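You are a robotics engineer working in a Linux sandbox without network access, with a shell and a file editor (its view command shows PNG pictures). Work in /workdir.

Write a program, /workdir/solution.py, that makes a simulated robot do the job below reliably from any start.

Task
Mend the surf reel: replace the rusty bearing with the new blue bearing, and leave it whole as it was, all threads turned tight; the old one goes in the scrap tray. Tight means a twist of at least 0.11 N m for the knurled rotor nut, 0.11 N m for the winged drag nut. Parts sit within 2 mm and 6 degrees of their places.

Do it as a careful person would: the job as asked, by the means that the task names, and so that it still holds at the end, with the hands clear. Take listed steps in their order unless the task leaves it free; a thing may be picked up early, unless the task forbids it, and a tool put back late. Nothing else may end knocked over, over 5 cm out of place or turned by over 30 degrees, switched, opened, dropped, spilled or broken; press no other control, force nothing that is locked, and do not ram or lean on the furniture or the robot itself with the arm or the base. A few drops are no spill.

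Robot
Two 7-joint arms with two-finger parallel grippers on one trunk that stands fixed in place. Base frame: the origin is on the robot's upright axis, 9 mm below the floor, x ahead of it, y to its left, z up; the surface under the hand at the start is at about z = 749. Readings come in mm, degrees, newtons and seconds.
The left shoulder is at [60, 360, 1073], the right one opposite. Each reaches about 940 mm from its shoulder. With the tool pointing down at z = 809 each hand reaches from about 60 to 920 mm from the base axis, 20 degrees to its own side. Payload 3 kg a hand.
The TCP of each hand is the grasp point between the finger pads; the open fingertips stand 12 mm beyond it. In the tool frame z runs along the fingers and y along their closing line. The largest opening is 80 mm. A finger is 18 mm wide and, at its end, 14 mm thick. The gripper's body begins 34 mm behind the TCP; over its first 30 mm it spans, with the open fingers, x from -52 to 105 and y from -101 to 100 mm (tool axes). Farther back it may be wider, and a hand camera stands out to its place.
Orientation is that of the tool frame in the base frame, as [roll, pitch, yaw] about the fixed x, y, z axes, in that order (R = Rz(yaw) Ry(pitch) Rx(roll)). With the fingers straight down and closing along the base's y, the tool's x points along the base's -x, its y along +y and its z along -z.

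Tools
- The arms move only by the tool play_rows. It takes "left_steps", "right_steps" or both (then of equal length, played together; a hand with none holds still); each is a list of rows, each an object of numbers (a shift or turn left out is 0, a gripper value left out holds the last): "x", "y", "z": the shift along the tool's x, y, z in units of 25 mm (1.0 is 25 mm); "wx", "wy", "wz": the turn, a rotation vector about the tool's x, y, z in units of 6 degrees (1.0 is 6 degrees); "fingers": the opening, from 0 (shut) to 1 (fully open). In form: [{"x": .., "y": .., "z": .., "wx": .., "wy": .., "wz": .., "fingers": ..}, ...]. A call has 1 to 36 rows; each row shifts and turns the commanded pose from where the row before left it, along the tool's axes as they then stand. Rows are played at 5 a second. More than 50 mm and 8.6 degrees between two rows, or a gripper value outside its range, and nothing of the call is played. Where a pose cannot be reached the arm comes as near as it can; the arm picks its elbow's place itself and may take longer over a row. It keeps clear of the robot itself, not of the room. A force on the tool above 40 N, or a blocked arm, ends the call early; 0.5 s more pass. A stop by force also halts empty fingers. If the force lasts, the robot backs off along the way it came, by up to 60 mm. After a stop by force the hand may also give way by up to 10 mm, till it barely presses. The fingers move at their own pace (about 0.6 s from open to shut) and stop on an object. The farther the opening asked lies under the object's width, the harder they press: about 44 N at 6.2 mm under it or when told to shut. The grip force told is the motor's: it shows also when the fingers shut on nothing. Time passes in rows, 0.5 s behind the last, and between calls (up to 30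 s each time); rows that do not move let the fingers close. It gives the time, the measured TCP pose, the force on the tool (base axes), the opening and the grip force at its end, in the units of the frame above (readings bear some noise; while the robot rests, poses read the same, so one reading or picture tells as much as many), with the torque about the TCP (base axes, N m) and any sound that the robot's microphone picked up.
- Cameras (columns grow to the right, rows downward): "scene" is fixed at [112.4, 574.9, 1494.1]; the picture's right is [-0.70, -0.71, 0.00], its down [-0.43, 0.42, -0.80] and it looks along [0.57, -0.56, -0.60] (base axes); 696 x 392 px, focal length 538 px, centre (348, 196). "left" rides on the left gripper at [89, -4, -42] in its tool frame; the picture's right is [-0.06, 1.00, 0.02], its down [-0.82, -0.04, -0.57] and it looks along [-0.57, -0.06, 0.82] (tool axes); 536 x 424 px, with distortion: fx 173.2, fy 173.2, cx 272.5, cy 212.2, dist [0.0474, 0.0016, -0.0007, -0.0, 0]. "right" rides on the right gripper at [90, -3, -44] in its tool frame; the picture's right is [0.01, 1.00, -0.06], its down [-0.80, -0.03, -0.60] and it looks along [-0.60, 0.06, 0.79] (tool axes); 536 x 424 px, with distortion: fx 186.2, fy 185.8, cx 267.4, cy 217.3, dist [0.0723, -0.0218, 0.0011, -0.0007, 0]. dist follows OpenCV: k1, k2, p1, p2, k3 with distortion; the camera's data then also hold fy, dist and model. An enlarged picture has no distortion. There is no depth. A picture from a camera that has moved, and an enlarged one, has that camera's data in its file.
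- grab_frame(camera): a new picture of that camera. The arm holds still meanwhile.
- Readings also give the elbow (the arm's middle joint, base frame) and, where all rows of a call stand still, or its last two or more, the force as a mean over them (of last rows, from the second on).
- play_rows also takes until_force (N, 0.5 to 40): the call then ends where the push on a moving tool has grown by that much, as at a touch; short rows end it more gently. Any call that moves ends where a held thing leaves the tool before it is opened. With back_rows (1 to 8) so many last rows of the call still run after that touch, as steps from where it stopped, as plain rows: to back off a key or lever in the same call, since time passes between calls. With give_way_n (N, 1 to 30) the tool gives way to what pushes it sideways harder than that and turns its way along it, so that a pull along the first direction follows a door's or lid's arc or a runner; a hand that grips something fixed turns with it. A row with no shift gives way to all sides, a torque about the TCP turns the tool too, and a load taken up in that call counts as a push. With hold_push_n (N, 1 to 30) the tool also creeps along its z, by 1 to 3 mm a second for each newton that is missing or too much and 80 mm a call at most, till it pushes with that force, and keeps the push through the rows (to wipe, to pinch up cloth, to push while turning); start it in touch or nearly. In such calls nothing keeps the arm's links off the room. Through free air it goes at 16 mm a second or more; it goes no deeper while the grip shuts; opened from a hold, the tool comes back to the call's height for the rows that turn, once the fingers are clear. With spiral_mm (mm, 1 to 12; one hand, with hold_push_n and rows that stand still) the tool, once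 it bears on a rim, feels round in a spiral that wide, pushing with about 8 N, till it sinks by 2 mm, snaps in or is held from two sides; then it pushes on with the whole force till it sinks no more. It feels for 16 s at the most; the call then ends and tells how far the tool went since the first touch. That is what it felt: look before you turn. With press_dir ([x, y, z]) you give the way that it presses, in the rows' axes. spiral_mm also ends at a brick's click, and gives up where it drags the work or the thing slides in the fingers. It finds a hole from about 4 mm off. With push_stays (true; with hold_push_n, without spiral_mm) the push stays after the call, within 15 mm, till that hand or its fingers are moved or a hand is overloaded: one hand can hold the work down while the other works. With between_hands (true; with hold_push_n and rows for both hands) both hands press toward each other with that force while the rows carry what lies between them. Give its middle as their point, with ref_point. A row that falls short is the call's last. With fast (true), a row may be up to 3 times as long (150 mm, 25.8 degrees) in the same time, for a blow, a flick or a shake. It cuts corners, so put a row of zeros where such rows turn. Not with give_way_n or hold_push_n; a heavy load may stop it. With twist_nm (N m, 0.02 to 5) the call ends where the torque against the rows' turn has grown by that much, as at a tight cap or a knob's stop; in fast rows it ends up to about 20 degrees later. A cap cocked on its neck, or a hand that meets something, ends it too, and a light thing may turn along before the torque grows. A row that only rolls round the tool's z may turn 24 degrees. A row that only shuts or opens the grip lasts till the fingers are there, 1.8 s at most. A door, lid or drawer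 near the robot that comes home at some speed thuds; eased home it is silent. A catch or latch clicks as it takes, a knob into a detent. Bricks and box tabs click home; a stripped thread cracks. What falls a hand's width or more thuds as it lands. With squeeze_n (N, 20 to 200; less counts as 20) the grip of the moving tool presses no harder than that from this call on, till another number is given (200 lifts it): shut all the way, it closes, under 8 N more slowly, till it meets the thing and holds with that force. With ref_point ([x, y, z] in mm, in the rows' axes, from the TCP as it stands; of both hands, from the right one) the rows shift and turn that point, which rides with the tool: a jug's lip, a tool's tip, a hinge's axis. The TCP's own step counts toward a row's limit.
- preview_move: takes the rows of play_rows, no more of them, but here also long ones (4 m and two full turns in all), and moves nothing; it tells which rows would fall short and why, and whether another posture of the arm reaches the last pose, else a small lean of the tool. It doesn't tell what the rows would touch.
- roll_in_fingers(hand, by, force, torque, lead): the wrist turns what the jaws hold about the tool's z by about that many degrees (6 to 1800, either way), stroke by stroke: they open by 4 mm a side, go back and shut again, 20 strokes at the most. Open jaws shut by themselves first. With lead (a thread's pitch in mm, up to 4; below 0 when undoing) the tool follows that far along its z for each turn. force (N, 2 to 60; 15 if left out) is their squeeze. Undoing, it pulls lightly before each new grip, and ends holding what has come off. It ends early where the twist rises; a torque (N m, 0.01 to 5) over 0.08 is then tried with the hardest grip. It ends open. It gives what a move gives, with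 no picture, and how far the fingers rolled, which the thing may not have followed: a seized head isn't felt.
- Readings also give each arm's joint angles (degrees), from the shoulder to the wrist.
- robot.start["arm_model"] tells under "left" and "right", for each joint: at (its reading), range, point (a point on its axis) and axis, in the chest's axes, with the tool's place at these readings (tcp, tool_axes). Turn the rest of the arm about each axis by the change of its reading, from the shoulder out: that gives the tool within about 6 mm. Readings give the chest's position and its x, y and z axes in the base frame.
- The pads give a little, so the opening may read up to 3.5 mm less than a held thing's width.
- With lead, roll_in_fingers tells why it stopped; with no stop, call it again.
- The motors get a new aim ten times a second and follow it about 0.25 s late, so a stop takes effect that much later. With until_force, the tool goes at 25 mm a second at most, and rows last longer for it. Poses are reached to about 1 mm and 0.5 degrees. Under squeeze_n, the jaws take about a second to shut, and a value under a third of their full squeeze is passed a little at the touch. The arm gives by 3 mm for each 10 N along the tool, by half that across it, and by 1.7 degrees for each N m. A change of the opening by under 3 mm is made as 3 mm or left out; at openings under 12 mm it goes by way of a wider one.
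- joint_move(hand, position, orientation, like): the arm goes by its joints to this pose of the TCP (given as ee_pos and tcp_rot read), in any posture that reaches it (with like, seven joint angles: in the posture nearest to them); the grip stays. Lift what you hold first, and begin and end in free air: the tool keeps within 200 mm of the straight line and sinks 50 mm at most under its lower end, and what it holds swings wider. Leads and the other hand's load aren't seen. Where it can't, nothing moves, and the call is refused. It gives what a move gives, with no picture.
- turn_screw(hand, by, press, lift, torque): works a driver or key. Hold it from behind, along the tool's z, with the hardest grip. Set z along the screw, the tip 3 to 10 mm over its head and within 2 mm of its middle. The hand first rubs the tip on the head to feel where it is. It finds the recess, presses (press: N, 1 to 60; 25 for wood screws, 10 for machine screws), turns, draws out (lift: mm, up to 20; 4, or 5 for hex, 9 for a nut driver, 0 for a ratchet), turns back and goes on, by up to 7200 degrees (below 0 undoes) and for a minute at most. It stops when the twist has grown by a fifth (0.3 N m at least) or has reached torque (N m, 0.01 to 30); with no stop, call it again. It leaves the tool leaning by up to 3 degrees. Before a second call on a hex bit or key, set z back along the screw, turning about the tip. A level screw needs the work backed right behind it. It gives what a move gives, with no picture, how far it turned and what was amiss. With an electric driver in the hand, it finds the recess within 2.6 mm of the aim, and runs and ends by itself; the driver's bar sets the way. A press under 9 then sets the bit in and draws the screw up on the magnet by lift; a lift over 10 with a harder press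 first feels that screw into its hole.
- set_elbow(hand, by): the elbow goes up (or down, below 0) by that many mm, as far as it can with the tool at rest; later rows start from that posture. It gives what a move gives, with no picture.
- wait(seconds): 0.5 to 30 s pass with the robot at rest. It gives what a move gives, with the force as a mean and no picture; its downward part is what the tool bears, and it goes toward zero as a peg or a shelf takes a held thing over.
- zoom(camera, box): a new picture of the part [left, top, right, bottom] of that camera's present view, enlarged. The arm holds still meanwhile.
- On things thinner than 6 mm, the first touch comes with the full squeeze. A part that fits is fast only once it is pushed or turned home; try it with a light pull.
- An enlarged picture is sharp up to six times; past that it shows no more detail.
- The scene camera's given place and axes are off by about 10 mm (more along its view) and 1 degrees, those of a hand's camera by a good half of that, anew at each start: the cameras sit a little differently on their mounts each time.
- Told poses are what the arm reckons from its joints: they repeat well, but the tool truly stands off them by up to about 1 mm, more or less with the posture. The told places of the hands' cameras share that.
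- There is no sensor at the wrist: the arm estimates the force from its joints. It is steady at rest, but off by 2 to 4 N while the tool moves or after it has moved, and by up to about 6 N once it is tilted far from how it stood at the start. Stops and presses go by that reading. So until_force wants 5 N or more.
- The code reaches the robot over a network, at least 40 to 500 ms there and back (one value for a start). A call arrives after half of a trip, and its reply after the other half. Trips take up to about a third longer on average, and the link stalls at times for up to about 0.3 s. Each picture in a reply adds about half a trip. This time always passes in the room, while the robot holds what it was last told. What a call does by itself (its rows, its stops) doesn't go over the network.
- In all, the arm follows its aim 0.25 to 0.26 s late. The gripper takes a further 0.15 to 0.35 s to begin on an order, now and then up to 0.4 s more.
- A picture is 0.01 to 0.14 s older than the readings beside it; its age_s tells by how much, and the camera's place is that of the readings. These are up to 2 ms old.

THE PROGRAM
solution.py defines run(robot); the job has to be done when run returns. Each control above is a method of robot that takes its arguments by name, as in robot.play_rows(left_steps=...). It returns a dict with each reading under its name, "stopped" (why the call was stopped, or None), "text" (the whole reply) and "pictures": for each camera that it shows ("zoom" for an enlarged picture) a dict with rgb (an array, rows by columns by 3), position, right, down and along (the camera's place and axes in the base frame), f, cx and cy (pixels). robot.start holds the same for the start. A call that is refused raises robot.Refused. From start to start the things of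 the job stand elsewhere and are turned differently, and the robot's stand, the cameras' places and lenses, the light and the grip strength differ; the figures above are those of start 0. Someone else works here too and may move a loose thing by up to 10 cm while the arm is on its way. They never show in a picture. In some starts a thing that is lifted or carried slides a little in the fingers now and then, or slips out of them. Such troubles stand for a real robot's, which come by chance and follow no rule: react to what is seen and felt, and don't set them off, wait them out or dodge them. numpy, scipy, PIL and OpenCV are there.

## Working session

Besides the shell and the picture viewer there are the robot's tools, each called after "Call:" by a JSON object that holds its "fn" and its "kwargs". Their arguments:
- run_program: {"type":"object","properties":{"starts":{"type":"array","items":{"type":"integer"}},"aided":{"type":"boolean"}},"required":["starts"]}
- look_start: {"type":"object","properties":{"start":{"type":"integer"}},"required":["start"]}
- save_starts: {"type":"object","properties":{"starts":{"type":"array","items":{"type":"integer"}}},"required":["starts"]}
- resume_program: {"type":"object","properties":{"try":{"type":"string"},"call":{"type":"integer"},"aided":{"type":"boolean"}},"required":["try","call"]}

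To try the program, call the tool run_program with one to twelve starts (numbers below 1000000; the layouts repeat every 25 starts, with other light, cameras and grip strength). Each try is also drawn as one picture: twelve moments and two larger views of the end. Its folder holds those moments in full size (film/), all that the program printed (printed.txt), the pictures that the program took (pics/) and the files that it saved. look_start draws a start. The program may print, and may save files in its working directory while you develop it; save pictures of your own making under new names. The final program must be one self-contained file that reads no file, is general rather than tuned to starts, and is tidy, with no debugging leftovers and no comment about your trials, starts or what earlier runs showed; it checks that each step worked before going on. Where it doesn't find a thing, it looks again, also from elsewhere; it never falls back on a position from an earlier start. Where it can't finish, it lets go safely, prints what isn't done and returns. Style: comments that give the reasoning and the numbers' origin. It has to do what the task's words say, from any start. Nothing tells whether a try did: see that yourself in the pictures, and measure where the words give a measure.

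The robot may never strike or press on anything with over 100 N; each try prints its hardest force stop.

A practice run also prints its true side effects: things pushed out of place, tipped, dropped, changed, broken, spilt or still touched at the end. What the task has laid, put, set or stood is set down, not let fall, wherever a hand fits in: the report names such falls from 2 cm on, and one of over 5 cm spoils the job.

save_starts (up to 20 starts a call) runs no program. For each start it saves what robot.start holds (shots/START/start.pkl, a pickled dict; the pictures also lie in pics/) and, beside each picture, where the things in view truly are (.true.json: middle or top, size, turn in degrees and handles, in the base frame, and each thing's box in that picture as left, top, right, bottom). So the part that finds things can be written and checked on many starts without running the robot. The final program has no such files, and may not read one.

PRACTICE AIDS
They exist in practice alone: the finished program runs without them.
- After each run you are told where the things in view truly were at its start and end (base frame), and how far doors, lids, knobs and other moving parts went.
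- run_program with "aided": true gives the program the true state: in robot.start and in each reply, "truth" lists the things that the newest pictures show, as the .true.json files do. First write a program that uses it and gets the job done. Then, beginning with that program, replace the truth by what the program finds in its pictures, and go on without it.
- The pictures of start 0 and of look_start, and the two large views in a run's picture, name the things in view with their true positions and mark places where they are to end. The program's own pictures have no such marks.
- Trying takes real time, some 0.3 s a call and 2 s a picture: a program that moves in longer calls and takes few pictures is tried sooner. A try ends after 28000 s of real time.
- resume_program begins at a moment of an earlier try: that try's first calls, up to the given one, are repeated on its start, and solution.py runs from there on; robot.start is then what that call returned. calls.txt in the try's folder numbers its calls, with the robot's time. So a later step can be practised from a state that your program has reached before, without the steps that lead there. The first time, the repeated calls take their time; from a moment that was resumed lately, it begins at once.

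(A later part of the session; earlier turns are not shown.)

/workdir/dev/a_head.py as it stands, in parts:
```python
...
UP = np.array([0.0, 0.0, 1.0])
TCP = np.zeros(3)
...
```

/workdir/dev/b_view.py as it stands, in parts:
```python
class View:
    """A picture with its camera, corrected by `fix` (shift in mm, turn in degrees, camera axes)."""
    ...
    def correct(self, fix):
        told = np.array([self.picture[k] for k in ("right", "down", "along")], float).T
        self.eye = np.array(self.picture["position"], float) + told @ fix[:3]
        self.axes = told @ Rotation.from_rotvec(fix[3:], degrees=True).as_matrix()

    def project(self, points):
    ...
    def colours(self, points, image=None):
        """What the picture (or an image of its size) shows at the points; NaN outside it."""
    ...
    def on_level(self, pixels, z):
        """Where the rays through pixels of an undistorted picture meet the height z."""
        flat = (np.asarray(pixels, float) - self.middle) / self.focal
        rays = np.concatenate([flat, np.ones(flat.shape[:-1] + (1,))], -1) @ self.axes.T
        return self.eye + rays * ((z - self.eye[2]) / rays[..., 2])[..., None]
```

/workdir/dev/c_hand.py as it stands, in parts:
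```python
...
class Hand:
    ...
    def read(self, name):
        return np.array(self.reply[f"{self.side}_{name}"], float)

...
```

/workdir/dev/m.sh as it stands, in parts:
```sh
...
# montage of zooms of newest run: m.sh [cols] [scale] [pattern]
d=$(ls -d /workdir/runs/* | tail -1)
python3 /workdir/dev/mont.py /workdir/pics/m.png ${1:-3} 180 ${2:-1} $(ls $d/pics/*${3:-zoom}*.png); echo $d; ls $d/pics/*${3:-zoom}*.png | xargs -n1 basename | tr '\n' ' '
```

Call:
{"fn": "run_program", "kwargs": {"starts": [1,2,4,6,7,11], "aided": true}}

```text
start 1: the program ran to its end; ended at 44 s after 42 calls; force stops 0; side effects: none; picture: runs/047_start1/film.png
truly, at the start (base frame, mm): blue bearing middle [498.0, 0.0, 746.0], turned 30.0 degrees; surf reel rotor middle [630.0, 60.0, 852.0], turned -93.0 degrees; surf reel spool middle [621.0, 60.0, 873.0], turned -93.0 degrees; winged drag nut middle [621.0, 60.0, 907.0], turned 178.0 degrees; scrap tray top [599.0, -73.0, 744.0], turned -78.0 degrees; red pawl middle [629.0, 322.0, 744.0], turned 52.0 degrees; pawl spring middle [669.0, 310.0, 744.0], turned 170.0 degrees; red pawl middle [651.0, 398.0, 744.0], turned -54.0 degrees
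truly, at the end (base frame, mm): blue bearing middle [498.0, 0.0, 746.0], turned 30.0 degrees; surf reel rotor middle [630.0, 60.0, 852.0], turned -93.0 degrees; surf reel spool middle [621.0, 60.0, 873.0], turned -93.0 degrees; winged drag nut middle [621.0, 60.0, 907.0], turned 178.0 degrees; scrap tray top [599.0, -73.0, 744.0], turned -78.0 degrees; surf reel leaflet middle [874.0, -41.0, 873.0], turned -85.0 degrees; scrap tray middle [599.0, -73.0, 751.0], turned -78.0 degrees; gear cover middle [644.0, -410.0, 759.0], turned -160.0 degrees; brass drive gear middle [398.0, -544.0, 745.0], turned -80.0 degrees; pinion gear middle [479.0, -545.0, 748.0], turned -120.0 degrees; gear bridge middle [485.0, -416.0, 777.0], turned -69.0 degrees; twin grip handle middle [463.0, -639.0, 755.0], turned -54.0 degrees
idle True
cal 0 290 True 4.3 [17.3 33.1 11.8 61.1 -6.5 86.5 27.6] [ 0.4  0.3 -0.2]
cal 0 150 True 5.8 [16.4 33.8 11.1 80.5 -6.7 66.3 28.3] [-0.7  0.4 -0.1]
cal 0 50 True 7.0 [ 17.   23.1  12.2 106.6  -6.2  50.7  32.1] [-0.1 -0.1  0.2]
cal -90 50 True 10.1 [  4.9  24.8  25.6 106.4 -13.7  51.6 -53.2] [-0.2  0.1  0. ]
cal -90 150 True 11.3 [ 12.8  29.3  26.8  90.8 -14.6  63.3 -46.6] [-0.4  0.4 -0.3]
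cal -132 150 True 13.3 [ 20.8  22.8  21.9 108.4 -51.3  61.7 -60.9] [-0.2 -0.1  0. ]
cal -180 50 True 15.7 [  -5.4   27.8   37.3  105.8  -20.3   53.4 -139.1] [-0.5  0.6 -0.3]
cal -180 150 True 17.1 [ -11.3    8.5   44.7  121.1   -7.3   53.1 -142.4] [-0.1  0.6 -0.5]
cal -180 290 True 18.6 [ -12.1   -0.7   44.3  108.1    0.7   72.4 -148. ] [-0.6  0.2 -0.5]
touch False [1.000e-01 2.000e-01 1.894e+02] [-2.6 -0.7  0.3]
touch False [ 0.000e+00 -1.000e-01  1.895e+02] [-1.9 -0.3 -0.6]
map 0 420 True 38.3 [  4.2  -2.   28.4 113.7   1.2  67.9  32. ] [-0.6  1.7 -0.7]
map 0 450 True 39.7 [ 5.  22.4 27.1 82.5  2.9 98.6 31.9] [-0.4  1.  -0.3]
blue 0 290 True 41.3 [ 11.7  21.   25.2 103.2 -10.2  58.1  40.8] [0.  0.7 0.7]
blue 0 220 True 42.4 [ 13.1  26.4  23.3 106.2 -13.1  50.   42.6] [-0.2  0.3  0.5]
tray 0 290 True 43.8 [ 22.3  47.3  20.5  61.4 -15.4  73.9  40.9] [-0.6  0.8  0.8]

start 2: the program ran to its end; ended at 54 s after 42 calls; force stops 0; side effects: none; picture: runs/047_start2/film.png
truly, at the start (base frame, mm): blue bearing middle [625.0, -136.0, 742.0], turned 97.0 degrees; surf reel rotor middle [755.0, -117.0, 849.0], turned -91.0 degrees; surf reel spool middle [746.0, -117.0, 869.0], turned -91.0 degrees; winged drag nut middle [746.0, -117.0, 904.0], turned 61.0 degrees; scrap tray top [743.0, -273.0, 741.0], turned -87.0 degrees; red pawl middle [723.0, 106.0, 741.0], turned 62.0 degrees; pawl spring middle [762.0, 146.0, 741.0], turned 160.0 degrees; pawl spring middle [789.0, 229.0, 741.0], turned -114.0 degrees; bronze click wheel middle [674.0, 273.0, 740.0], turned -59.0 degrees; red pawl middle [734.0, 272.0, 741.0], turned 16.0 degrees; fly reel spool middle [868.0, 170.0, 757.0], turned -89.0 degrees
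truly, at the end (base frame, mm): blue bearing middle [625.0, -136.0, 742.0], turned 97.0 degrees; surf reel rotor middle [755.0, -117.0, 849.0], turned -91.0 degrees; surf reel spool middle [746.0, -117.0, 869.0], turned -91.0 degrees; winged drag nut middle [746.0, -117.0, 904.0], turned 61.0 degrees; scrap tray top [743.0, -273.0, 741.0], turned -87.0 degrees; scrap tray middle [743.0, -273.0, 748.0], turned -87.0 degrees; surf reel leaflet middle [990.0, -104.0, 870.0], turned -101.0 degrees; gear cover middle [708.0, -613.0, 756.0], turned -53.0 degrees
idle True
cal 0 290 False 6.3 [13.5 52.  10.2 29.3 -8.1 99.  18.6] [0. 0. 0.]
cal 0 150 False 7.5 [14.8 57.1  7.6 26.8 -6.4 96.3 18.3] [0. 0. 0.]
cal 0 50 True 9.5 [16.  39.3  4.7 79.9 -3.4 60.8 21.3] [-0.1 -0.3 -0.4]
cal -90 50 True 12.7 [  5.   40.9  19.6  79.6 -14.8  61.8 -63. ] [ 0.6 -1.  -0.7]
cal -90 150 True 14.8 [ 14.   46.7  20.   61.  -15.3  74.6 -57.7] [-0.1 -0.8 -0.2]
cal -132 150 True 17.1 [ 20.   33.2  12.1  92.3 -50.6  58.2 -73.3] [ 0.4 -0.1  0.5]
cal -180 50 True 19.5 [  -3.8   43.9   32.1   79.   -24.3   63.9 -148.3] [ 0.1 -0.7  0.5]
cal -180 150 True 21.6 [ -11.2   25.    38.   101.   -17.6   60.  -146.8] [ 0.6 -0.7 -0.1]
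cal -180 290 True 23.4 [ -11.5   19.2   40.3   87.7  -12.6   77.7 -150. ] [-0.4 -0.3 -0.6]
touch False [-7.000e-01  1.000e-01  1.889e+02] [-0.2  0.7  0.7]
touch False [  0.2  -0.5 188.7] [-0.1  0.   0.7]
map 0 420 True 46.4 [11.9 14.  12.2 94.1 -3.4 72.2 24.8] [ 0.6  1.4 -0.5]
map 0 450 True 48.3 [ 14.4  51.7  11.8  31.8   0.  119.   23.6] [-3.2  1.5 -2. ]
blue 0 290 True 50.2 [11.2 28.7  9.5 89.9 -5.8 60.9 22.2] [-1.   0.2 -0.7]
blue 0 220 True 51.4 [11.6 33.7  8.8 92.7 -6.8 53.1 22.7] [ 0.9  0.3 -1.7]
tray 0 290 True 53.4 [ 3.2 49.3  6.1 55.8 -5.1 74.   8.3] [-0.4  0.3  1.1]

start 4: the program crashed; ended at 50 s after 40 calls; force stops 0; side effects: none; picture: runs/047_start4/film.png
truly, at the start (base frame, mm): blue bearing middle [756.0, 271.0, 737.0], turned 171.0 degrees; surf reel rotor middle [778.0, 163.0, 844.0], turned -83.0 degrees; surf reel spool middle [770.0, 162.0, 864.0], turned -83.0 degrees; winged drag nut middle [770.0, 162.0, 898.0], turned -83.0 degrees; scrap tray top [699.0, -6.0, 736.0], turned -68.0 degrees; scrap tray middle [699.0, -6.0, 743.0], turned -68.0 degrees
truly, at the end (base frame, mm): blue bearing middle [756.0, 271.0, 737.0], turned 171.0 degrees; surf reel rotor middle [778.0, 163.0, 844.0], turned -83.0 degrees; surf reel spool middle [770.0, 162.0, 864.0], turned -83.0 degrees; winged drag nut middle [770.0, 162.0, 898.0], turned -83.0 degrees; scrap tray top [699.0, -6.0, 736.0], turned -68.0 degrees; surf reel leaflet middle [1038.0, 213.0, 865.0], turned -92.0 degrees; pawl spring middle [781.0, 408.0, 736.0], turned 171.0 degrees; fly reel spool middle [866.0, 444.0, 752.0], turned -95.0 degrees; red pawl middle [724.0, 413.0, 736.0], turned 63.0 degrees; pawl spring middle [776.0, 563.0,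 736.0], turned -148.0 degrees; red pawl middle [670.0, 529.0, 736.0], turned 42.0 degrees; scrap tray middle [699.0, -6.0, 743.0], turned -68.0 degrees; bronze click wheel middle [663.0, 597.0, 735.0], turned -109.0 degrees
idle True
cal 0 290 False 5.9 [11.  52.4  4.6 27.9 -3.6 99.8 13.2] [0. 0. 0.]
cal 0 150 False 7.3 [ 11.7  57.4   3.9  21.8  -3.3 100.8  13.2] [0. 0. 0.]
cal 0 50 True 10.9 [-26.8  71.7  77.5  72.5 -68.7  84.1  42.6] [-0.3  0.   0.6]
cal -90 50 True 14.1 [-27.3  75.   81.6  72.2 -73.2  86.8 -46.7] [0.1 0.4 0.2]
cal -90 150 True 15.8 [-11.6  73.   82.4  55.9 -71.9  93.5 -46.1] [-0.8  0.1  0.3]
cal -132 150 True 17.9 [-23.4  62.   73.7  90.5 -94.3  87.6 -67.8] [-0.6 -0.4 -0.1]
cal -180 50 True 20.3 [ -27.4   76.    82.9   71.9  -74.3   87.8 -136.6] [0.  1.2 0.3]
cal -180 150 True 21.8 [ -41.6   70.    90.9   95.1  -70.1   89.1 -126.3] [-0.9  0.7  0.3]
cal -180 290 True 23.4 [ -37.4   61.3   97.8   81.9  -62.1  100.8 -130.6] [-0.6 -0.1 -0.2]
touch False [1.000e-01 4.000e-01 1.874e+02] [ 0.6 -0.5  0.6]
touch False [ -0.6  -0.4 187.5] [ 0.7 -0.5  0.5]
map 0 420 True 44.8 [-40.9  43.8  82.1  89.9 -43.4  84.7  43.3] [ 0.8 -0.5  0.2]
map 0 450 False 46.7 [  1.1  62.   60.   24.6 -41.6 124.   27.4] [0. 0. 0.]
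blue 0 290 True 48.9 [-11.3  66.2  51.7  38.  -46.1  88.6  17.4] [0.1 0.7 1.1]
blue 0 220 True 50.2 [-15.7  69.6  54.1  46.5 -50.5  81.2  20.7] [0.7 0.8 0.6]
Traceback (most recent call last):
  File "solution.py", line 227, in run
    Y=np.array(tr['scrap tray']['top'])
               ~~~~~~~~~~~~~~~~^^^^^^^
KeyError: 'top'

start 6: the program ran to its end; ended at 43 s after 42 calls; force stops 0; side effects: none; picture: runs/047_start6/film.png
truly, at the start (base frame, mm): blue bearing middle [640.0, 92.0, 745.0], turned 73.0 degrees; surf reel rotor middle [538.0, 3.0, 852.0], turned -92.0 degrees; surf reel spool middle [530.0, 4.0, 872.0], turned -92.0 degrees; winged drag nut middle [530.0, 4.0, 907.0], turned 86.0 degrees; scrap tray top [476.0, -134.0, 743.0], turned -118.0 degrees; pawl spring middle [555.0, 265.0, 744.0], turned -150.0 degrees; red pawl middle [487.0, 296.0, 744.0], turned -14.0 degrees; pawl spring middle [555.0, 370.0, 744.0], turned 169.0 degrees; red pawl middle [479.0, 392.0, 744.0], turned -27.0 degrees; bronze click wheel middle [488.0, 436.0, 743.0], turned -97.0 degrees
truly, at the end (base frame, mm): blue bearing middle [640.0, 92.0, 745.0], turned 73.0 degrees; surf reel rotor middle [538.0, 3.0, 852.0], turned -92.0 degrees; surf reel spool middle [530.0, 4.0, 872.0], turned -92.0 degrees; winged drag nut middle [530.0, 4.0, 907.0], turned 86.0 degrees; scrap tray top [476.0, -134.0, 743.0], turned -118.0 degrees; scrap tray middle [476.0, -134.0, 751.0], turned -118.0 degrees; surf reel leaflet middle [849.0, -36.0, 872.0], turned -86.0 degrees; gear cover middle [577.0, -469.0, 759.0], turned -142.0 degrees; gear bridge middle [403.0, -472.0, 777.0], turned -96.0 degrees; pinion gear middle [452.0, -561.0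, 747.0], turned -76.0 degrees; brass drive gear middle [388.0, -600.0, 745.0], turned -76.0 degrees
idle True
cal 0 290 True 3.7 [18.5 20.2 17.3 81.5 -6.  79.5 36.1] [-0.3 -0.5  0.7]
cal 0 150 True 5.2 [18.5 24.  16.2 96.4 -7.5 60.6 37.1] [-0.2 -0.2  1.1]
cal 0 50 True 6.4 [ 20.1  16.2  17.7 117.6  -6.7  47.   41.8] [-0.6  0.8  0.4]
cal -90 50 True 9.5 [  9.2  17.8  29.1 117.2 -11.8  47.9 -44.9] [-0.3  0.5  0.4]
cal -90 150 True 10.8 [ 16.8  23.5  30.4 100.1 -13.6  60.2 -37.8] [-0.3 -0.   0.5]
cal -132 150 True 12.8 [ 25.8  20.1  27.4 112.4 -48.4  67.  -52.8] [-0.7  0.4  0.6]
cal -180 50 True 15.2 [  -0.6   19.9   39.5  117.1  -16.4   48.3 -132.1] [0.  0.  0.7]
cal -180 150 True 16.6 [-3.000e+00  1.000e-01  4.620e+01  1.291e+02 -4.000e-01  5.070e+01
 -1.365e+02] [-0.9 -0.  -0. ]
cal -180 290 True 18.1 [  -1.9  -10.1   42.3  116.     6.9   71.4 -142.2] [-1.2  0.2  1.4]
touch False [  0.5  -0.4 189.7] [0.3 0.7 1.5]
touch False [-3.000e-01  1.000e-01  1.897e+02] [-0.4  1.5 -0.1]
map 0 420 True 36.2 [  2.2 -10.1  39.5 120.6   7.   67.5  38.6] [ 0.6  0.1 -0.5]
map 0 450 True 37.6 [ 1.4 13.4 37.8 96.8  7.6 92.1 39.1] [ 0.1 -0.8 -0.5]
blue 0 290 True 39.9 [  2.2  37.7  26.9  78.4 -17.2  68.1  30.9] [-0.6 -0.3  0.3]
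blue 0 220 True 41.0 [  2.9  41.7  25.   82.3 -18.8  60.3  31.9] [-0.4  0.1 -0. ]
tray 0 290 True 43.4 [ 21.   35.9  30.5  83.9 -19.1  65.5  54.9] [0.3 0.1 0.7]

start 7: the program crashed; ended at 44 s after 36 calls; force stops 0; side effects: none; picture: runs/047_start7/film.png
truly, at the start (base frame, mm): blue bearing middle [615.0, -114.0, 745.0], turned 43.0 degrees; surf reel rotor middle [793.0, -79.0, 851.0], turned -85.0 degrees; surf reel spool middle [785.0, -80.0, 872.0], turned -85.0 degrees; winged drag nut middle [785.0, -80.0, 908.0], turned -112.0 degrees; scrap tray top [705.0, 85.0, 743.0], turned -166.0 degrees; scrap tray middle [705.0, 85.0, 750.0], turned -166.0 degrees; red pawl middle [721.0, 208.0, 743.0], turned 2.0 degrees; bronze click wheel middle [672.0, 314.0, 743.0], turned -89.0 degrees
truly, at the end (base frame, mm): blue bearing middle [615.0, -114.0, 745.0], turned 43.0 degrees; surf reel rotor middle [793.0, -79.0, 851.0], turned -85.0 degrees; surf reel spool middle [785.0, -80.0, 872.0], turned -85.0 degrees; winged drag nut middle [785.0, -80.0, 908.0], turned -112.0 degrees; scrap tray top [705.0, 85.0, 743.0], turned -166.0 degrees; scrap tray middle [705.0, 85.0, 750.0], turned -166.0 degrees; red pawl middle [721.0, 208.0, 743.0], turned 2.0 degrees; pawl spring middle [810.0, 185.0, 743.0], turned -155.0 degrees; red pawl middle [766.0, 209.0, 743.0], turned 77.0 degrees; surf reel leaflet middle [1088.0, -84.0, 872.0], turned -97.0 degrees; fly reel spool middle [896.0, 225.0, 759.0], turned -156.0 degrees
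idle True
cal 0 290 False 5.2 [16.8 53.5  6.2 26.7 -5.  99.8 19.6] [0. 0. 0.]
cal 0 150 False 6.2 [16.8 53.7  6.1 26.9 -5.  99.4 19.6] [0. 0. 0.]
cal 0 50 True 8.2 [18.9 52.1  3.9 57.1 -3.3 70.8 22.4] [0.3 0.  1. ]
cal -90 50 True 11.4 [ 11.5  53.1  17.3  57.3 -14.7  71.3 -63.4] [0.2 0.  0.6]
cal -90 150 False 12.9 [ 19.9  64.7  16.3  30.3 -14.8  85.8 -62. ] [0. 0. 0.]
cal -132 150 True 15.1 [ 26.   42.4   7.5  76.2 -45.2  62.4 -78.8] [-0.  -0.4  1.1]
cal -180 50 True 17.6 [   5.8   55.2   28.1   56.8  -23.6   72.9 -150.1] [0.  0.4 0.5]
cal -180 150 True 19.8 [  -2.2   33.6   33.2   86.5  -19.2   65.6 -145.4] [0.5 1.  0.1]
cal -180 290 True 21.4 [  -0.4   30.4   34.7   70.3  -16.6   84.  -147.8] [ 0.4  0.4 -0. ]
touch False [-1.000e-01  5.000e-01  1.906e+02] [0.7 1.7 2.7]
touch False [  0.   -0.6 190.4] [-0.3  0.1  4.4]
map 0 420 True 38.9 [20.  23.5  5.1 79.7 -1.7 76.5 24.8] [-0.1 -1.8 -1.1]
map 0 450 False 40.5 [ 19.3  49.8   5.7  34.7   1.5 108.5  23.3] [0. 0. 0.]
blue 0 290 True 42.5 [17.9 28.5  3.7 89.1 -2.1 62.7 22.3] [-0.3  0.6  0.7]
blue 0 220 True 43.8 [18.  33.1  3.5 92.4 -2.5 54.8 22.6] [-0.1  0.6  0.4]
Traceback (most recent call last):
  File "solution.py", line 227, in run
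    Y=np.array(tr['scrap tray']['top'])
               ~~~~~~~~~~~~~~~~^^^^^^^
KeyError: 'top'

start 11: the program crashed; ended at 46 s after 40 calls; force stops 0; side effects: none; picture: runs/047_start11/film.png
truly, at the start (base frame, mm): blue bearing middle [662.0, 402.0, 752.0], turned -20.0 degrees; surf reel rotor middle [794.0, 155.0, 859.0], turned -86.0 degrees; surf reel spool middle [786.0, 154.0, 879.0], turned -86.0 degrees; winged drag nut middle [786.0, 154.0, 915.0], turned 108.0 degrees; scrap tray top [582.0, 244.0, 751.0], turned 108.0 degrees; scrap tray middle [582.0, 244.0, 758.0], turned 108.0 degrees; red pawl middle [695.0, 434.0, 751.0], turned 34.0 degrees
truly, at the end (base frame, mm): blue bearing middle [662.0, 402.0, 752.0], turned -20.0 degrees; surf reel rotor middle [794.0, 155.0, 859.0], turned -86.0 degrees; surf reel spool middle [786.0, 154.0, 879.0], turned -86.0 degrees; winged drag nut middle [786.0, 154.0, 915.0], turned 108.0 degrees; scrap tray top [582.0, 244.0, 751.0], turned 108.0 degrees; pawl spring middle [797.0, 398.0, 751.0], turned -138.0 degrees; red pawl middle [695.0, 434.0, 751.0], turned 34.0 degrees; red pawl middle [724.0, 526.0, 751.0], turned -52.0 degrees; fly reel spool middle [891.0, 439.0, 767.0], turned -73.0 degrees; pawl spring middle [826.0, 513.0, 751.0], turned 160.0 degrees; bronze click wheel middle [776.0, 556.0, 750.0], turned -33.0 degrees; scrap tray middle [582.0, 244.0, 758.0], turned 108.0 degrees; wooden grip middle [709.0, 699.0, 759.0], turned -63.0 degrees
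idle True
cal 0 290 False 6.0 [11.  50.   5.4 31.5 -4.2 98.5 13.8] [0. 0. 0.]
cal 0 150 False 6.9 [ 11.5  54.2   5.3  25.1  -4.3 100.7  13.7] [0. 0. 0.]
cal 0 50 True 8.8 [12.7 45.   4.8 68.7 -3.8 66.6 17.6] [-0.3  0.6 -0.2]
cal -90 50 True 11.9 [  3.4  46.6  19.1  68.2 -15.   67.8 -67.3] [-1.2  0.1 -1.1]
cal -90 150 True 13.1 [ 13.8  55.3  18.8  43.6 -15.6  83.1 -62.9] [-0.4  1.1  0.3]
cal -132 150 True 15.2 [ 17.1  35.5  10.8  87.5 -49.1  57.4 -79.3] [-0.1 -0.6 -0.9]
cal -180 50 True 17.5 [  -3.7   49.2   30.8   67.7  -24.3   69.5 -153.4] [-0.9  0.2 -0.6]
cal -180 150 True 19.5 [ -12.1   28.8   36.3   93.5  -18.5   64.  -150.8] [-0.2 -0.4 -1.1]
cal -180 290 True 21.0 [ -11.    24.9   37.9   77.9  -15.1   82.3 -153.4] [ 0.1 -0.5 -0.7]
touch False [ -0.2   0.2 190. ] [ 1.3  0.3 -0.2]
touch False [1.000e-01 0.000e+00 1.902e+02] [ 2.9 -0.3 -0.8]
map 0 420 True 40.9 [12.1 18.2  7.3 86.5 -2.5 75.2 20.2] [-0.1 -1.2 -1.6]
map 0 450 False 42.4 [1.300e+01 4.970e+01 7.400e+00 3.370e+01 1.000e-01 1.137e+02 1.900e+01] [0. 0. 0.]
blue 0 290 True 44.8 [-4.8 28.5  1.6 87.9 -0.9 63.7 -3.3] [-0.3  0.6  1.6]
blue 0 220 True 45.8 [-4.7 32.9  1.4 91.6 -1.2 55.5 -3. ] [-0.4  1.   1.5]
Traceback (most recent call last):
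  File "solution.py", line 227, in run
    Y=np.array(tr['scrap tray']['top'])
               ~~~~~~~~~~~~~~~~^^^^^^^
KeyError: 'top'
```

```bash
cd /workdir; ls runs | tail -6; ls runs/$(ls runs | tail -1)
```

```text
047_start1
047_start11
047_start2
047_start4
047_start6
047_start7
calls.txt
film
film.png
pics
printed.txt
solution.py
v000_cal.pkl
v001_cal.pkl
v002_cal.pkl
v003_cal.pkl
v004_cal.pkl
v005_cal.pkl
v006_cal.pkl
v007_cal.pkl
v008_cal.pkl
v009_map.pkl
v010_map.pkl
v011_blue.pkl
v012_blue.pkl
```

```bash
cd /workdir && cat > dev/lib.py <<'E'
import glob,pickle,os,sys,json
import numpy as np,cv2
from PIL import Image
np.set_printoptions(precision=2,suppress=True,linewidth=170)
for _f in sorted(glob.glob('/workdir/dev/[a-h]_*.py')): exec(compile(open(_f).read(),_f,'exec'))
def load(f):
    d=pickle.load(open(f,'rb'));d['picture']['rgb']=cv2.imdecode(np.frombuffer(d['picture']['rgb'],np.uint8),1);d['view']=View(d['picture'],d['fix']);d['file']=f
    d['tr']={}
    for t in d['truth'] or []: d['tr'].setdefault(t['name'],t)
    return d
def loads(pat): return [load(f) for f in sorted(glob.glob('/workdir/runs/'+pat+'.pkl'))]
def sheet(ims,cols,w=268,out='/workdir/pics/m.png',labels=None):
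    ims=[np.clip(np.nan_to_num(i),0,255).astype(np.uint8) for i in ims];ims=[i if i.ndim==3 else np.dstack([i]*3) for i in ims]
    h=int(ims[0].shape[0]*w/ims[0].shape[1]);ims=[cv2.resize(i,(w,h),interpolation=cv2.INTER_AREA if w<i.shape[1] else cv2.INTER_CUBIC) for i in ims]
    for i,l in zip(ims,labels or []): cv2.putText(i,str(l),(2,12),0,.45,(255,255,0),1)
    while len(ims)%cols: ims.append(ims[0]*0)
    Image.fromarray(np.vstack([np.hstack(ims[i:i+cols]) for i in range(0,len(ims),cols)])).save(out)
def truth(n):
    o={}
    for f in glob.glob(f'/workdir/shots/{n}/**/*.true.json',recursive=True):
        d=json.load(open(f)); d=d if isinstance(d,list) else d.get('things',d)
        for t in d: o.setdefault(t['name'],t)
    return o
def start(n): return pickle.load(open(f'/workdir/shots/{n}/start.pkl','rb'))
def dots(im,view,P,col=(255,0,255)):
    for u,v in view.project(np.asarray(P).reshape(-1,3)):
        if 0<=u<im.shape[1]-1 and 0<=v<im.shape[0]-1: im[int(round(v)),int(round(u))]=col
    return im
E
cat > /tmp/t.py <<'E'
exec(open('/workdir/dev/lib.py').read())
D=[d for s in (1,2,4,7) for d in loads(f'047_start{s}/v00[0-8]*')]
D=[d for i,d in enumerate(D) if i%9 in (1,2,3,5,7,8)]
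print({k:v for k,v in D[0]['picture'].items() if k!='rgb'})
sheet([d['view'].rgb for d in D],6,300)
E
python3 /tmp/t.py
```

```text
{'position': array([ 625.4,   64.8, 1047. ]), 'right': array([-0.01,  1.  ,  0.07]), 'down': array([ 0.81, -0.04,  0.58]), 'along': array([ 0.58,  0.06, -0.81]), 'f': 470.4, 'cx': 329.6, 'cy': 549.2, 'age_s': 0.045}
```

View /workdir/pics/m.png

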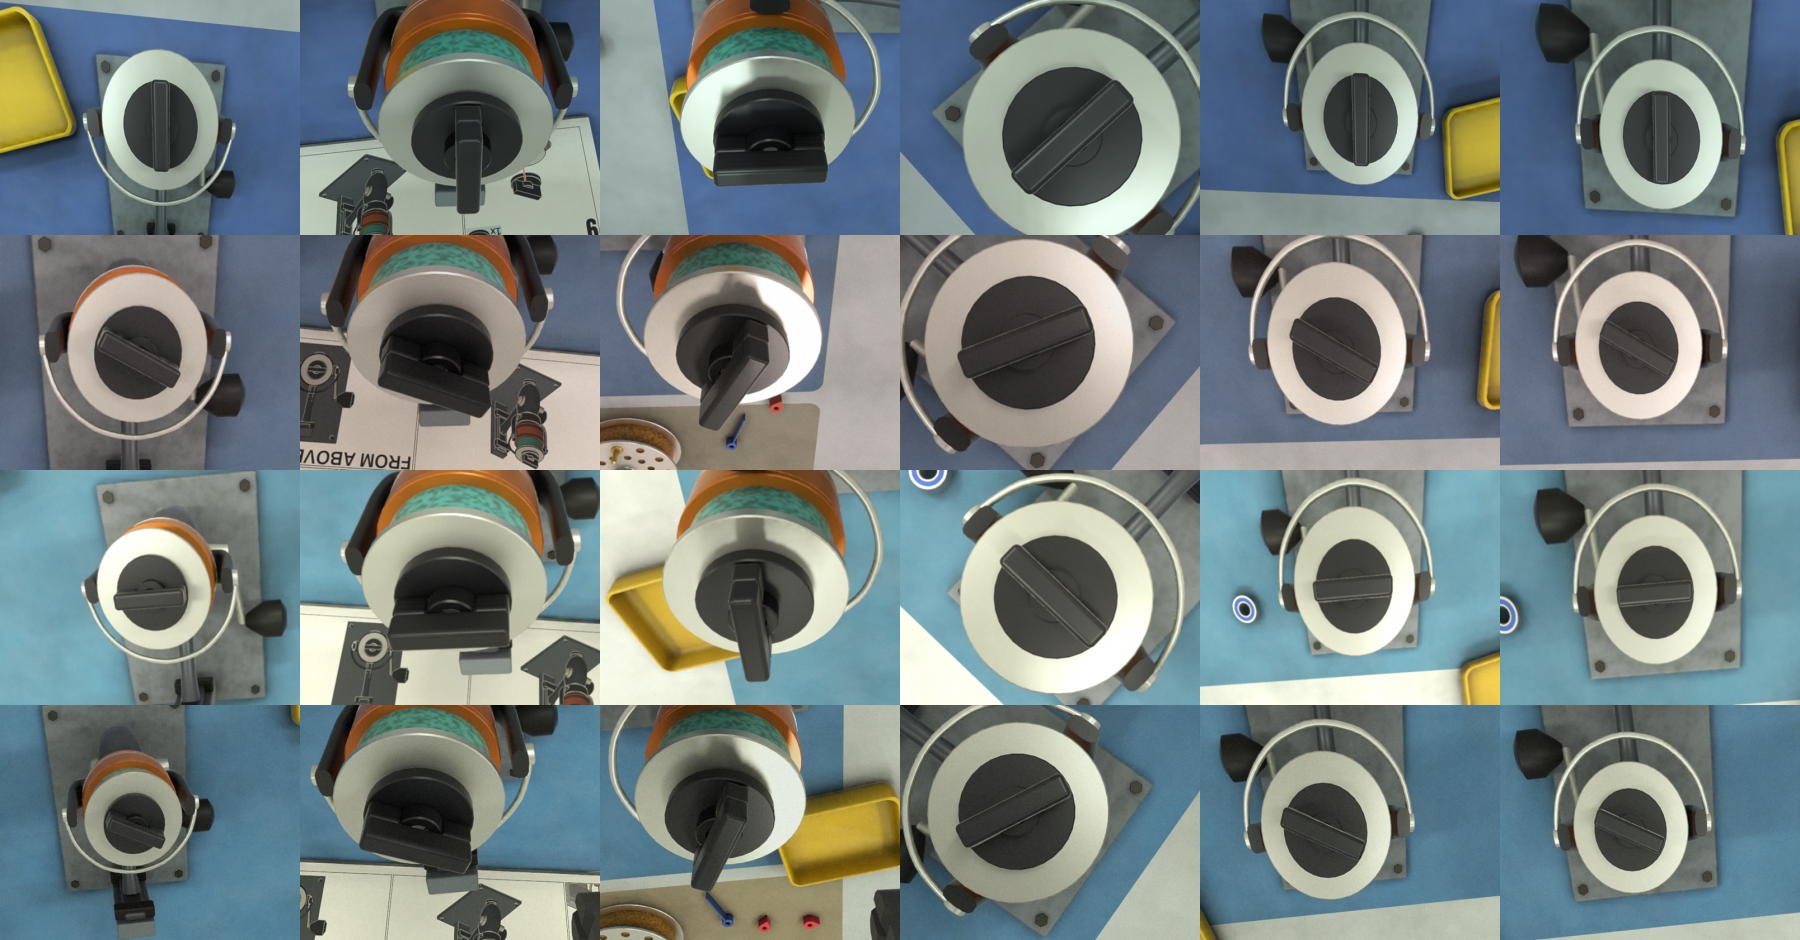

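```bash
cd /workdir && cat > dev/d_fit.py <<'E'
def spokes(count):
    angles = np.arange(count) * 2 * math.pi / count
    return np.stack([np.cos(angles), np.sin(angles), np.zeros(count)], -1)


def level_grid(middle, reach, pitch):
    steps = np.arange(-round(reach / pitch), round(reach / pitch) + 1) * pitch
    x, y = np.meshgrid(steps, steps, indexing="ij")
    return middle + np.stack([x, y, np.zeros_like(x)], -1)


def rim_pixels(view, middle, radius, wall, span, step=0):
    """Edge pixels within `span` mm of the outline of an upright disc whose top is at `middle`,
    and how far under that top each lies: where the wall faces the camera the outline is its foot.
    `step` is +1 or -1 where it's known to get brighter or darker outwards."""
    outward = spokes(120)
    drop = np.where(outward @ (view.eye - middle) > radius, wall, 0.0)
    offsets = np.linspace(-span, span, 2 * round(span / 0.08) + 1)
    points = (middle - drop[:, None] * UP)[:, None] + outward[:, None] * (radius + offsets)[:, None]
    slope = np.gradient(cv2.GaussianBlur(view.colours(points), (0, 1), 2.0), axis=1)
    strength = np.nan_to_num(step * slope.sum(-1) if step else np.linalg.norm(slope, axis=-1))
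    best = strength.argmax(1)
    peak = strength.max(1)
    clear = (best > 0) & (best < len(offsets) - 1) & (peak > 0.25 * np.median(peak))
    return view.project(points[np.arange(len(best)), best])[clear], drop[clear]


def rim_misfit(view, pixels, drop, middle, radius):
    return np.linalg.norm((view.on_level(pixels, middle[2] - drop) - middle)[:, :2], axis=1) - radius


def spot_flange(view, guess, reach):
    """Middle of the spool's pale flange round the black drag nut, and how well it matches (0 to 1)."""
    grid = level_grid(guess, reach + 30, 0.5)
    grey = view.colours(grid).mean(-1)
    grey = np.nan_to_num(grey, nan=np.nanmedian(grey))
    radius = np.linalg.norm(level_grid(TCP, 30, 0.5), axis=-1)
    pattern = np.select([radius < 17, radius < 27.5], [0.0, 1.0], 0.35).astype(np.float32)
    match = cv2.matchTemplate(grey, pattern, cv2.TM_CCOEFF_NORMED)
    i, j = np.unravel_index(match.argmax(), match.shape)
    return grid[i + 60, j + 60], float(match[i, j])


E
cat > /tmp/t.py <<'E'
exec(open('/workdir/dev/lib.py').read())
def fit1(v,c,r,wall,step):
    for span in (2.5,1.0):
        px,dr=rim_pixels(v,c,r,wall,span,step)
        s=least_squares(lambda q:rim_misfit(v,px,dr,np.array([q[0],q[1],c[2]]),q[2]),[c[0],c[1],r],loss='cauchy',f_scale=.15)
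        c=np.array([*s.x[:2],c[2]]);r=s.x[2]
    ok=abs(s.fun)<.3
    return c,r,px[ok],dr[ok],s.fun
ims=[]
for n in (1,2,4,6,7,11):
    D=loads(f'047_start{n}/v00[0-8]*');t=D[0]['tr']['surf reel spool'];F=np.array(t['centre'][:2]+[t['foot_top_z'][1]])
    E=[];print('start',n,F)
    for d in D:
        v=d['view'];c,m=spot_flange(v,F,25)
        c1,r1,p1,d1,f1=fit1(v,c,27.5,3,-1);c2,r2,p2,d2,f2=fit1(v,c1+UP*6,17*r1/27.5,5,1)
        print(round(d['yaw']),round(d['lean']),(v.eye-F).round(),'m %.2f'%m,(c-F)[:2],(c1-F)[:2],'%.2f'%r1,len(p1),'%.3f'%np.median(abs(f1)),'|',(c2-c1)[:2],'%.2f'%r2,len(p2),'%.3f'%np.median(abs(f2)))
        E.append((p1,d1,p2,d2))
    for name,sel in (('all',range(9)),('nolean',[0,1,2,3,4,6,7,8]),('near',[2,3,5,6,7,8]),('steep',[0,1,4,5,7,8])):
        def res(q,split=False):
            out=[]
            for i in sel:
                v=D[i]['view'];v.correct(q[:6]);p1,d1,p2,d2=E[i]
                out.append(np.concatenate([rim_misfit(v,p1,d1*q[14]/3,F+q[6:9],q[9]),rim_misfit(v,p2,d2*q[15]/5,F+q[10:13],q[13])]))
            return out if split else np.concatenate(out+[q[:3]/6*.1,q[3:6]/.6*.1])
        s=least_squares(res,[0]*9+[27.5,0,0,6,17,3,5]);s=least_squares(res,s.x,loss='soft_l1',f_scale=.15)
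        print(' ',name,s.x[:6],s.x[6:10],s.x[10:14],s.x[14:],np.array([r.std() for r in res(s.x,True)]))
E
python3 /tmp/t.py
```

```text
start 1 [621.  60. 897.]
0 0 [  5.   4. 290.] m 0.90 [7.5 3.5] [7.83 3.59] 27.06 118 0.053 | [-0.11 -0.06] 16.75 120 0.011
0 0 [  4.   5. 150.] m 0.85 [8. 4.] [7.99 3.89] 26.95 119 0.017 | [-0.13 -0.05] 16.65 110 0.009
0 0 [-84.   5.  91.] m 0.55 [6.5 4.5] [7.99 4.76] 27.26 59 0.114 | [-2.72  0.02] 16.16 106 0.081
-90 0 [ 4. 84. 92.] m 0.58 [ 5.  -5.5] [ 5.06 -6.38] 26.47 47 0.257 | [-0.27  0.03] 17.62 43 0.253
-90 0 [  4.  -5. 149.] m 0.85 [ 4.  -7.5] [ 4.2  -7.57] 26.96 120 0.060 | [-0.1  -0.03] 16.60 106 0.015
-132 -35 [  0.  -6. 147.] m 0.83 [ 0.5 -6. ] [ 0.61 -6.07] 26.15 103 0.069 | [-0.14 -0.11] 16.18 104 0.020
-180 0 [84. -4. 91.] m 0.66 [-5.5 -4.5] [-5.54 -4.28] 25.79 54 0.315 | [ 1.69 -0.04] 16.32 69 0.025
-180 0 [ -5.  -4. 149.] m 0.86 [-7.  -3.5] [-6.75 -3.6 ] 26.87 120 0.063 | [-0.07 -0.09] 16.59 105 0.013
-180 0 [ -6.  -4. 289.] m 0.91 [-6. -3.] [-6.06 -2.85] 27.08 119 0.067 | [-0.09 -0.1 ] 16.75 120 0.006
  all [-4.05 -5.17 -6.77 -0.25 -0.01  0.37] [ 0.64  0.2   0.07 27.3 ] [ 0.59  0.16  5.47 16.94] [0.89 4.55] [0.21 0.12 0.41 1.05 0.28 0.12 0.19 0.11 0.19]
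  nolean [ -9.25 -49.57  55.92  -0.23  -0.07   0.44] [  0.8    0.24 -76.71  27.27] [  0.71   0.19 -71.34  16.9 ] [1.12 4.77] [0.13 0.12 0.36 0.89 0.08 0.27 0.13 0.13]
  near [-4.49 -5.23 -6.51 -0.3   0.13  0.34] [ 0.46  0.25 -0.08 27.27] [ 0.44  0.22  5.47 16.91] [0.59 4.42] [0.41 1.05 0.07 0.15 0.06 0.07]
  steep [-3.99 -5.18 -6.72 -0.24  0.04  0.28] [ 0.71  0.19  0.56 27.21] [ 0.63  0.12  5.75 16.91] [3. 5.] [0.18 0.15 0.27 0.06 0.09 0.19]
start 2 [ 746. -117.  894.]
0 0 [-53. -23. 286.] m 0.88 [-1.5 -6.5] [-2.01 -6.65] 27.25 115 0.067 | [ 0.09 -0.  ] 16.62 111 0.092
0 0 [-38. -15. 240.] m 0.89 [-1.5 -6. ] [-1.98 -5.97] 27.23 109 0.052 | [0.04 0.01] 16.67 112 0.080
0 0 [-90.   2.  91.] m 0.55 [-1.5 -4.5] [ 0.5  -4.65] 27.85 52 0.055 | [-2.21  0.13] 17.07 58 0.192
90 0 [ -2. -91.  91.] m 0.66 [ 6. -3.] [ 5.52 -2.06] 26.14 65 0.271 | [-0.38 -1.53] 16.22 97 0.143
90 0 [ -2.  -1. 150.] m 0.88 [ 6.  -1.5] [ 6.19 -1.5 ] 27.13 119 0.062 | [-0.18 -0.06] 16.70 110 0.010
132 -35 [ -2.  -2. 151.] m 0.87 [5.5 2. ] [5.69 1.88] 27.24 119 0.020 | [-0.19 -0.12] 16.79 111 0.006
180 0 [90. -4. 92.] m 0.64 [2.5 4.5] [2.45 4.42] 26.16 44 0.324 | [ 0.77 -0.13] 17.01 55 0.215
180 0 [  1.  -3. 150.] m 0.89 [2.  5.5] [2.13 5.5 ] 27.10 120 0.009 | [-0.1  -0.17] 16.68 112 0.006
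180 0 [  0.  -2. 289.] m 0.92 [2.5 6.5] [2.86 6.54] 27.22 119 0.073 | [-0.12 -0.12] 16.80 120 0.008
  all [ 4.42  1.07 -0.61 -0.28  0.25  0.45] [ 0.61 -0.   -0.35 27.39] [ 0.6  -0.07  5.11 16.9 ] [0.32 4.59] [0.22 0.26 0.5  0.14 0.08 0.09 0.52 0.06 0.08]
  nolean [  4.6   11.07 -17.34  -0.29   0.27   0.46] [ 0.58  0.03 19.17 27.39] [ 0.6  -0.02 24.62 16.89] [0.33 4.64] [0.23 0.23 0.5  0.14 0.09 0.5  0.07 0.09]
  near [ 4.48  1.   -0.68 -0.28  0.21  0.49] [ 0.73 -0.02 -0.32 27.36] [ 0.68 -0.09  5.04 16.93] [0.6  4.61] [0.47 0.12 0.08 0.54 0.05 0.07]
  steep [ 4.48  1.12 -0.6  -0.27  0.26  0.41] [ 0.63  0.02 -0.81 27.45] [ 0.54 -0.07  4.78 16.95] [2.74 0.67] [0.15 0.23 0.08 0.07 0.05 0.08]
start 4 [770. 162. 889.]
0 0 [-60.  43. 292.] m 0.88 [2.  1.5] [2.04 1.45] 27.46 116 0.089 | [-0.33  0.07] 16.83 100 0.066
0 0 [-54.  38. 272.] m 0.88 [1. 1.] [0.77 1.38] 27.44 115 0.063 | [-0.28  0.02] 16.81 102 0.063
0 0 [-86.   7.  91.] m 0.51 [0.5 0.5] [3.21 0.44] 28.04 55 0.195 | [-2.   -0.08] 17.20 68 0.006
-90 0 [ 7. 86. 91.] m 0.58 [ 1.  -2.5] [ 0.84 -2.87] 27.63 92 0.157 | [0.06 1.71] 17.01 108 0.072
-90 0 [  6.  -4. 150.] m 0.78 [0. 0.] [ 0.01 -0.33] 27.69 118 0.079 | [-0.1   0.01] 16.94 117 0.006
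-132 -35 [  3.  -6. 147.] m 0.85 [-0.5 -2. ] [-0.62 -1.76] 27.69 120 0.007 | [-0.1  -0.01] 17.03 113 0.007
-180 0 [85. -6. 91.] m 0.52 [-1. -2.] [-3.16 -2.26] 27.55 60 0.234 | [1.84 0.01] 17.14 63 0.046
-180 0 [ -4.  -6. 149.] m 0.86 [ 0. -1.] [ 0.11 -0.89] 27.61 120 0.076 | [ 0.01 -0.1 ] 16.93 111 0.004
-180 0 [ -4.  -7. 289.] m 0.92 [-1.5 -1. ] [-1.51 -0.87] 27.47 119 0.058 | [-0.02 -0.04] 16.92 120 0.016
  all [ 0.08 -0.02  2.62  0.51 -0.56  0.47] [-0.37 -0.15 -0.42 27.33] [-0.37 -0.3   4.25 16.88] [0.08 4.09] [0.28 0.56 0.43 0.12 0.17 0.36 0.67 0.36 0.22]
  nolean [  0.21 -13.68  23.67   0.57  -0.66   0.66] [ -0.41  -0.28 -25.53  27.33] [ -0.44  -0.43 -20.88  16.89] [-0.19  3.89] [0.25 0.55 0.6  0.18 0.17 0.36 0.19 0.31]
  near [-0.95  0.2   3.    0.66  0.01  0.15] [-0.08 -0.25 -0.7  27.3 ] [-0.11 -0.31  3.95 16.9 ] [0.02 3.81] [0.2  0.17 0.23 0.9  0.07 0.09]
  steep [ 0.3   0.02  2.81  0.57 -0.46  0.26] [-0.22 -0.08 -2.06 27.54] [-0.32 -0.17  3.18 16.99] [1.82 4.16] [0.35 0.45 0.2  0.09 0.42 0.17]
start 6 [530.   4. 896.]
0 0 [  5.   2. 293.] m 0.90 [ 7.  -0.5] [ 7.01 -0.6 ] 27.08 119 0.057 | [-0.07 -0.11] 16.81 120 0.013
0 0 [  4.   3. 153.] m 0.85 [6.5 0. ] [ 6.64 -0.12] 26.92 119 0.073 | [-0.05 -0.11] 16.70 111 0.017
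0 0 [-85.   4.  94.] m 0.58 [ 5. -1.] [ 6.34 -1.04] 26.60 54 0.248 | [-0.53  0.11] 16.71 69 0.029
-90 0 [ 3. 84. 95.] m 0.66 [-1. -5.] [-1.25 -5.49] 26.28 80 0.221 | [0.03 0.44] 16.48 98 0.079
-90 0 [  2.  -5. 152.] m 0.85 [-1.5 -6.5] [-1.24 -6.25] 26.98 118 0.053 | [-0.08 -0.02] 16.69 105 0.010
-132 -35 [ -1.  -6. 149.] m 0.85 [-3.5 -2. ] [-3.42 -1.87] 26.25 107 0.076 | [-0.06 -0.14] 16.31 111 0.021
-180 0 [84. -3. 95.] m 0.59 [-5.5  2. ] [-6.11  1.98] 26.13 58 0.239 | [ 0.7  -0.01] 16.69 66 0.070
-180 0 [ -6.  -3. 152.] m 0.87 [-6.5  1.5] [-6.4   1.68] 26.89 119 0.014 | [-0.04 -0.09] 16.69 112 0.016
-180 0 [ -6.  -3. 294.] m 0.91 [-6.5  1.5] [-6.61  1.5 ] 27.10 117 0.071 | [-0.07 -0.09] 16.82 120 0.015
  all [ 0.99 -4.   -5.53  0.09 -0.03 -0.08] [ 0.12  0.5   0.73 27.19] [ 0.1   0.41  6.88 16.88] [0.45 4.51] [0.09 0.38 0.24 0.1  0.22 0.13 0.27 0.07 0.09]
  nolean [ 0.72 -5.9  -2.78  0.1   0.03 -0.13] [ 0.11  0.52 -2.62 27.21] [ 0.1   0.44  3.56 16.88] [0.39 4.53] [0.1  0.34 0.23 0.11 0.24 0.23 0.08 0.11]
  near [ 1.18 -4.01 -5.55  0.08 -0.09 -0.05] [ 0.14  0.44  0.76 27.17] [ 0.13  0.36  6.89 16.87] [0.57 4.51] [0.22 0.09 0.11 0.28 0.06 0.08]
  steep [ 0.93 -4.   -5.53  0.09 -0.05 -0.01] [ 0.13  0.55 -0.2  27.32] [ 0.07  0.43  6.04 16.95] [3. 5.] [0.11 0.33 0.25 0.08 0.08 0.11]
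start 7 [785. -80. 896.]
0 0 [-101.  -38.  284.] m 0.78 [ -0.5 -10. ] [ -1.53 -10.08] 26.29 109 0.129 | [0.02 0.01] 16.26 107 0.059
0 0 [-99. -37. 280.] m 0.78 [ -0.5 -10. ] [-1.24 -9.97] 26.32 112 0.138 | [ 0.07 -0.03] 16.26 107 0.066
0 0 [-91.   1.  95.] m 0.50 [-4.5 -8.5] [-3.62 -9.12] 26.33 53 0.160 | [-1.1   0.01] 16.64 45 0.281
90 0 [ -0. -91.  96.] m 0.60 [10.  -3.5] [ 9.37 -4.14] 25.14 49 0.090 | [-0.51 -1.8 ] 15.24 75 0.089
90 0 [ -2. -36. 133.] m 0.76 [10.5  1.5] [9.9  1.05] 26.53 45 0.213 | [-0.24 -0.93] 15.80 104 0.064
132 -35 [ -1.  -1. 154.] m 0.77 [9.5 4.5] [9.28 3.91] 25.70 119 0.043 | [-0.09 -0.05] 15.98 112 0.009
180 0 [91. -1. 95.] m 0.54 [3. 9.] [2.94 9.06] 26.04 55 0.290 | [2.18 0.16] 15.66 67 0.089
180 0 [  3.   0. 153.] m 0.78 [-1.5 10.5] [-1.42 10.09] 25.67 120 0.017 | [-0.13 -0.03] 15.94 112 0.003
180 0 [  2.  -0. 293.] m 0.86 [-2.  10.5] [-1.56 10.32] 26.41 120 0.075 | [-0.1  -0.03] 16.40 120 0.002
  all [10.89  2.84 -8.03 -0.05 -0.24  0.32] [-0.17  0.2   2.44 26.85] [-0.09  0.23  7.58 16.72] [4.01 5.72] [0.22 0.22 0.73 0.46 0.49 0.12 0.72 0.15 0.11]
  nolean [ 14.65  54.83 -94.85  -0.05  -0.12   0.22] [ -0.4    0.03 104.11  26.88] [ -0.26   0.1  108.93  16.7 ] [4.12 5.87] [0.23 0.22 0.74 0.35 0.43 0.5  0.19 0.12]
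  near [10.72  2.98 -7.74 -0.01 -0.13  0.25] [-0.22  0.03  4.1  26.54] [-0.31  0.11  6.7  16.79] [6.03 4.97] [0.94 0.22 0.13 0.43 0.11 0.14]
  steep [10.87  2.69 -8.63 -0.07 -0.28  0.39] [ 0.31  0.36 -0.81 27.36] [ 0.18  0.29  6.37 16.9 ] [1.39 4.48] [0.17 0.13 0.57 0.07 0.07 0.09]
start 11 [786. 154. 904.]
0 0 [-84.  37. 282.] m 0.84 [-4.  0.] [-4.23  0.4 ] 27.40 104 0.117 | [-0.03 -0.02] 17.00 103 0.048
0 0 [-80.  35. 273.] m 0.84 [-5.  1.] [-4.96  0.86] 27.20 103 0.127 | [-0.01  0.01] 16.88 103 0.038
0 0 [-90.  -1.  91.] m 0.53 [-1.  3.] [1.28 3.09] 27.79 42 0.317 | [-0.09  0.12] 17.62 73 0.067
-90 0 [-3. 89. 90.] m 0.58 [2.5 1. ] [2.57 1.16] 27.69 77 0.103 | [ 0.17 -0.88] 17.03 104 0.138
-90 0 [ -2.   1. 149.] m 0.84 [2.5 2.5] [2.78 2.75] 27.64 120 0.070 | [ 0.04 -0.08] 17.09 105 0.014
-132 -35 [ -1.   2. 149.] m 0.85 [ 2.5 -0.5] [ 2.44 -0.07] 27.82 110 0.008 | [-0.09 -0.25] 17.31 112 0.012
-180 0 [89.  2. 90.] m 0.51 [ 1.5 -4. ] [-0.66 -3.75] 27.41 46 0.292 | [ 0.23 -0.48] 17.46 67 0.071
-180 0 [  1.   2. 148.] m 0.86 [ 3.5 -3. ] [ 3.74 -3.07] 27.73 120 0.072 | [-0.14 -0.16] 17.22 111 0.012
-180 0 [  1.   1. 288.] m 0.91 [ 5.  -1.5] [ 4.87 -1.3 ] 27.39 120 0.067 | [-0.13 -0.18] 16.99 120 0.014
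  all [-4.56  0.29  2.91 -0.6   0.84 -0.17] [-0.07  0.07  0.21 27.18] [-0.1   0.01  6.34 16.84] [0.37 4.19] [0.19 0.52 0.66 0.55 0.43 0.37 0.92 0.35 0.09]
  nolean [ -8.91 -26.01  46.78  -0.59   0.66   0.18] [ -0.22  -0.2  -51.29  27.2 ] [ -0.27  -0.25 -45.07  16.83] [-0.11  4.  ] [0.17 0.58 0.73 0.81 0.21 0.46 0.2  0.12]
  near [-5.44  0.69  4.19 -0.35  1.2  -0.57] [-0.01  0.51 -0.28 27.07] [-0.06  0.43  5.83 16.8 ] [0.22 3.77] [0.42 0.48 0.12 1.28 0.06 0.07]
  steep [-3.82  0.3   2.79 -0.52  0.78 -0.37] [ 0.33 -0.08 -1.49 27.43] [ 0.27 -0.12  4.59 16.99] [2.68 5.45] [0.2  0.53 0.17 0.14 0.39 0.16]
```

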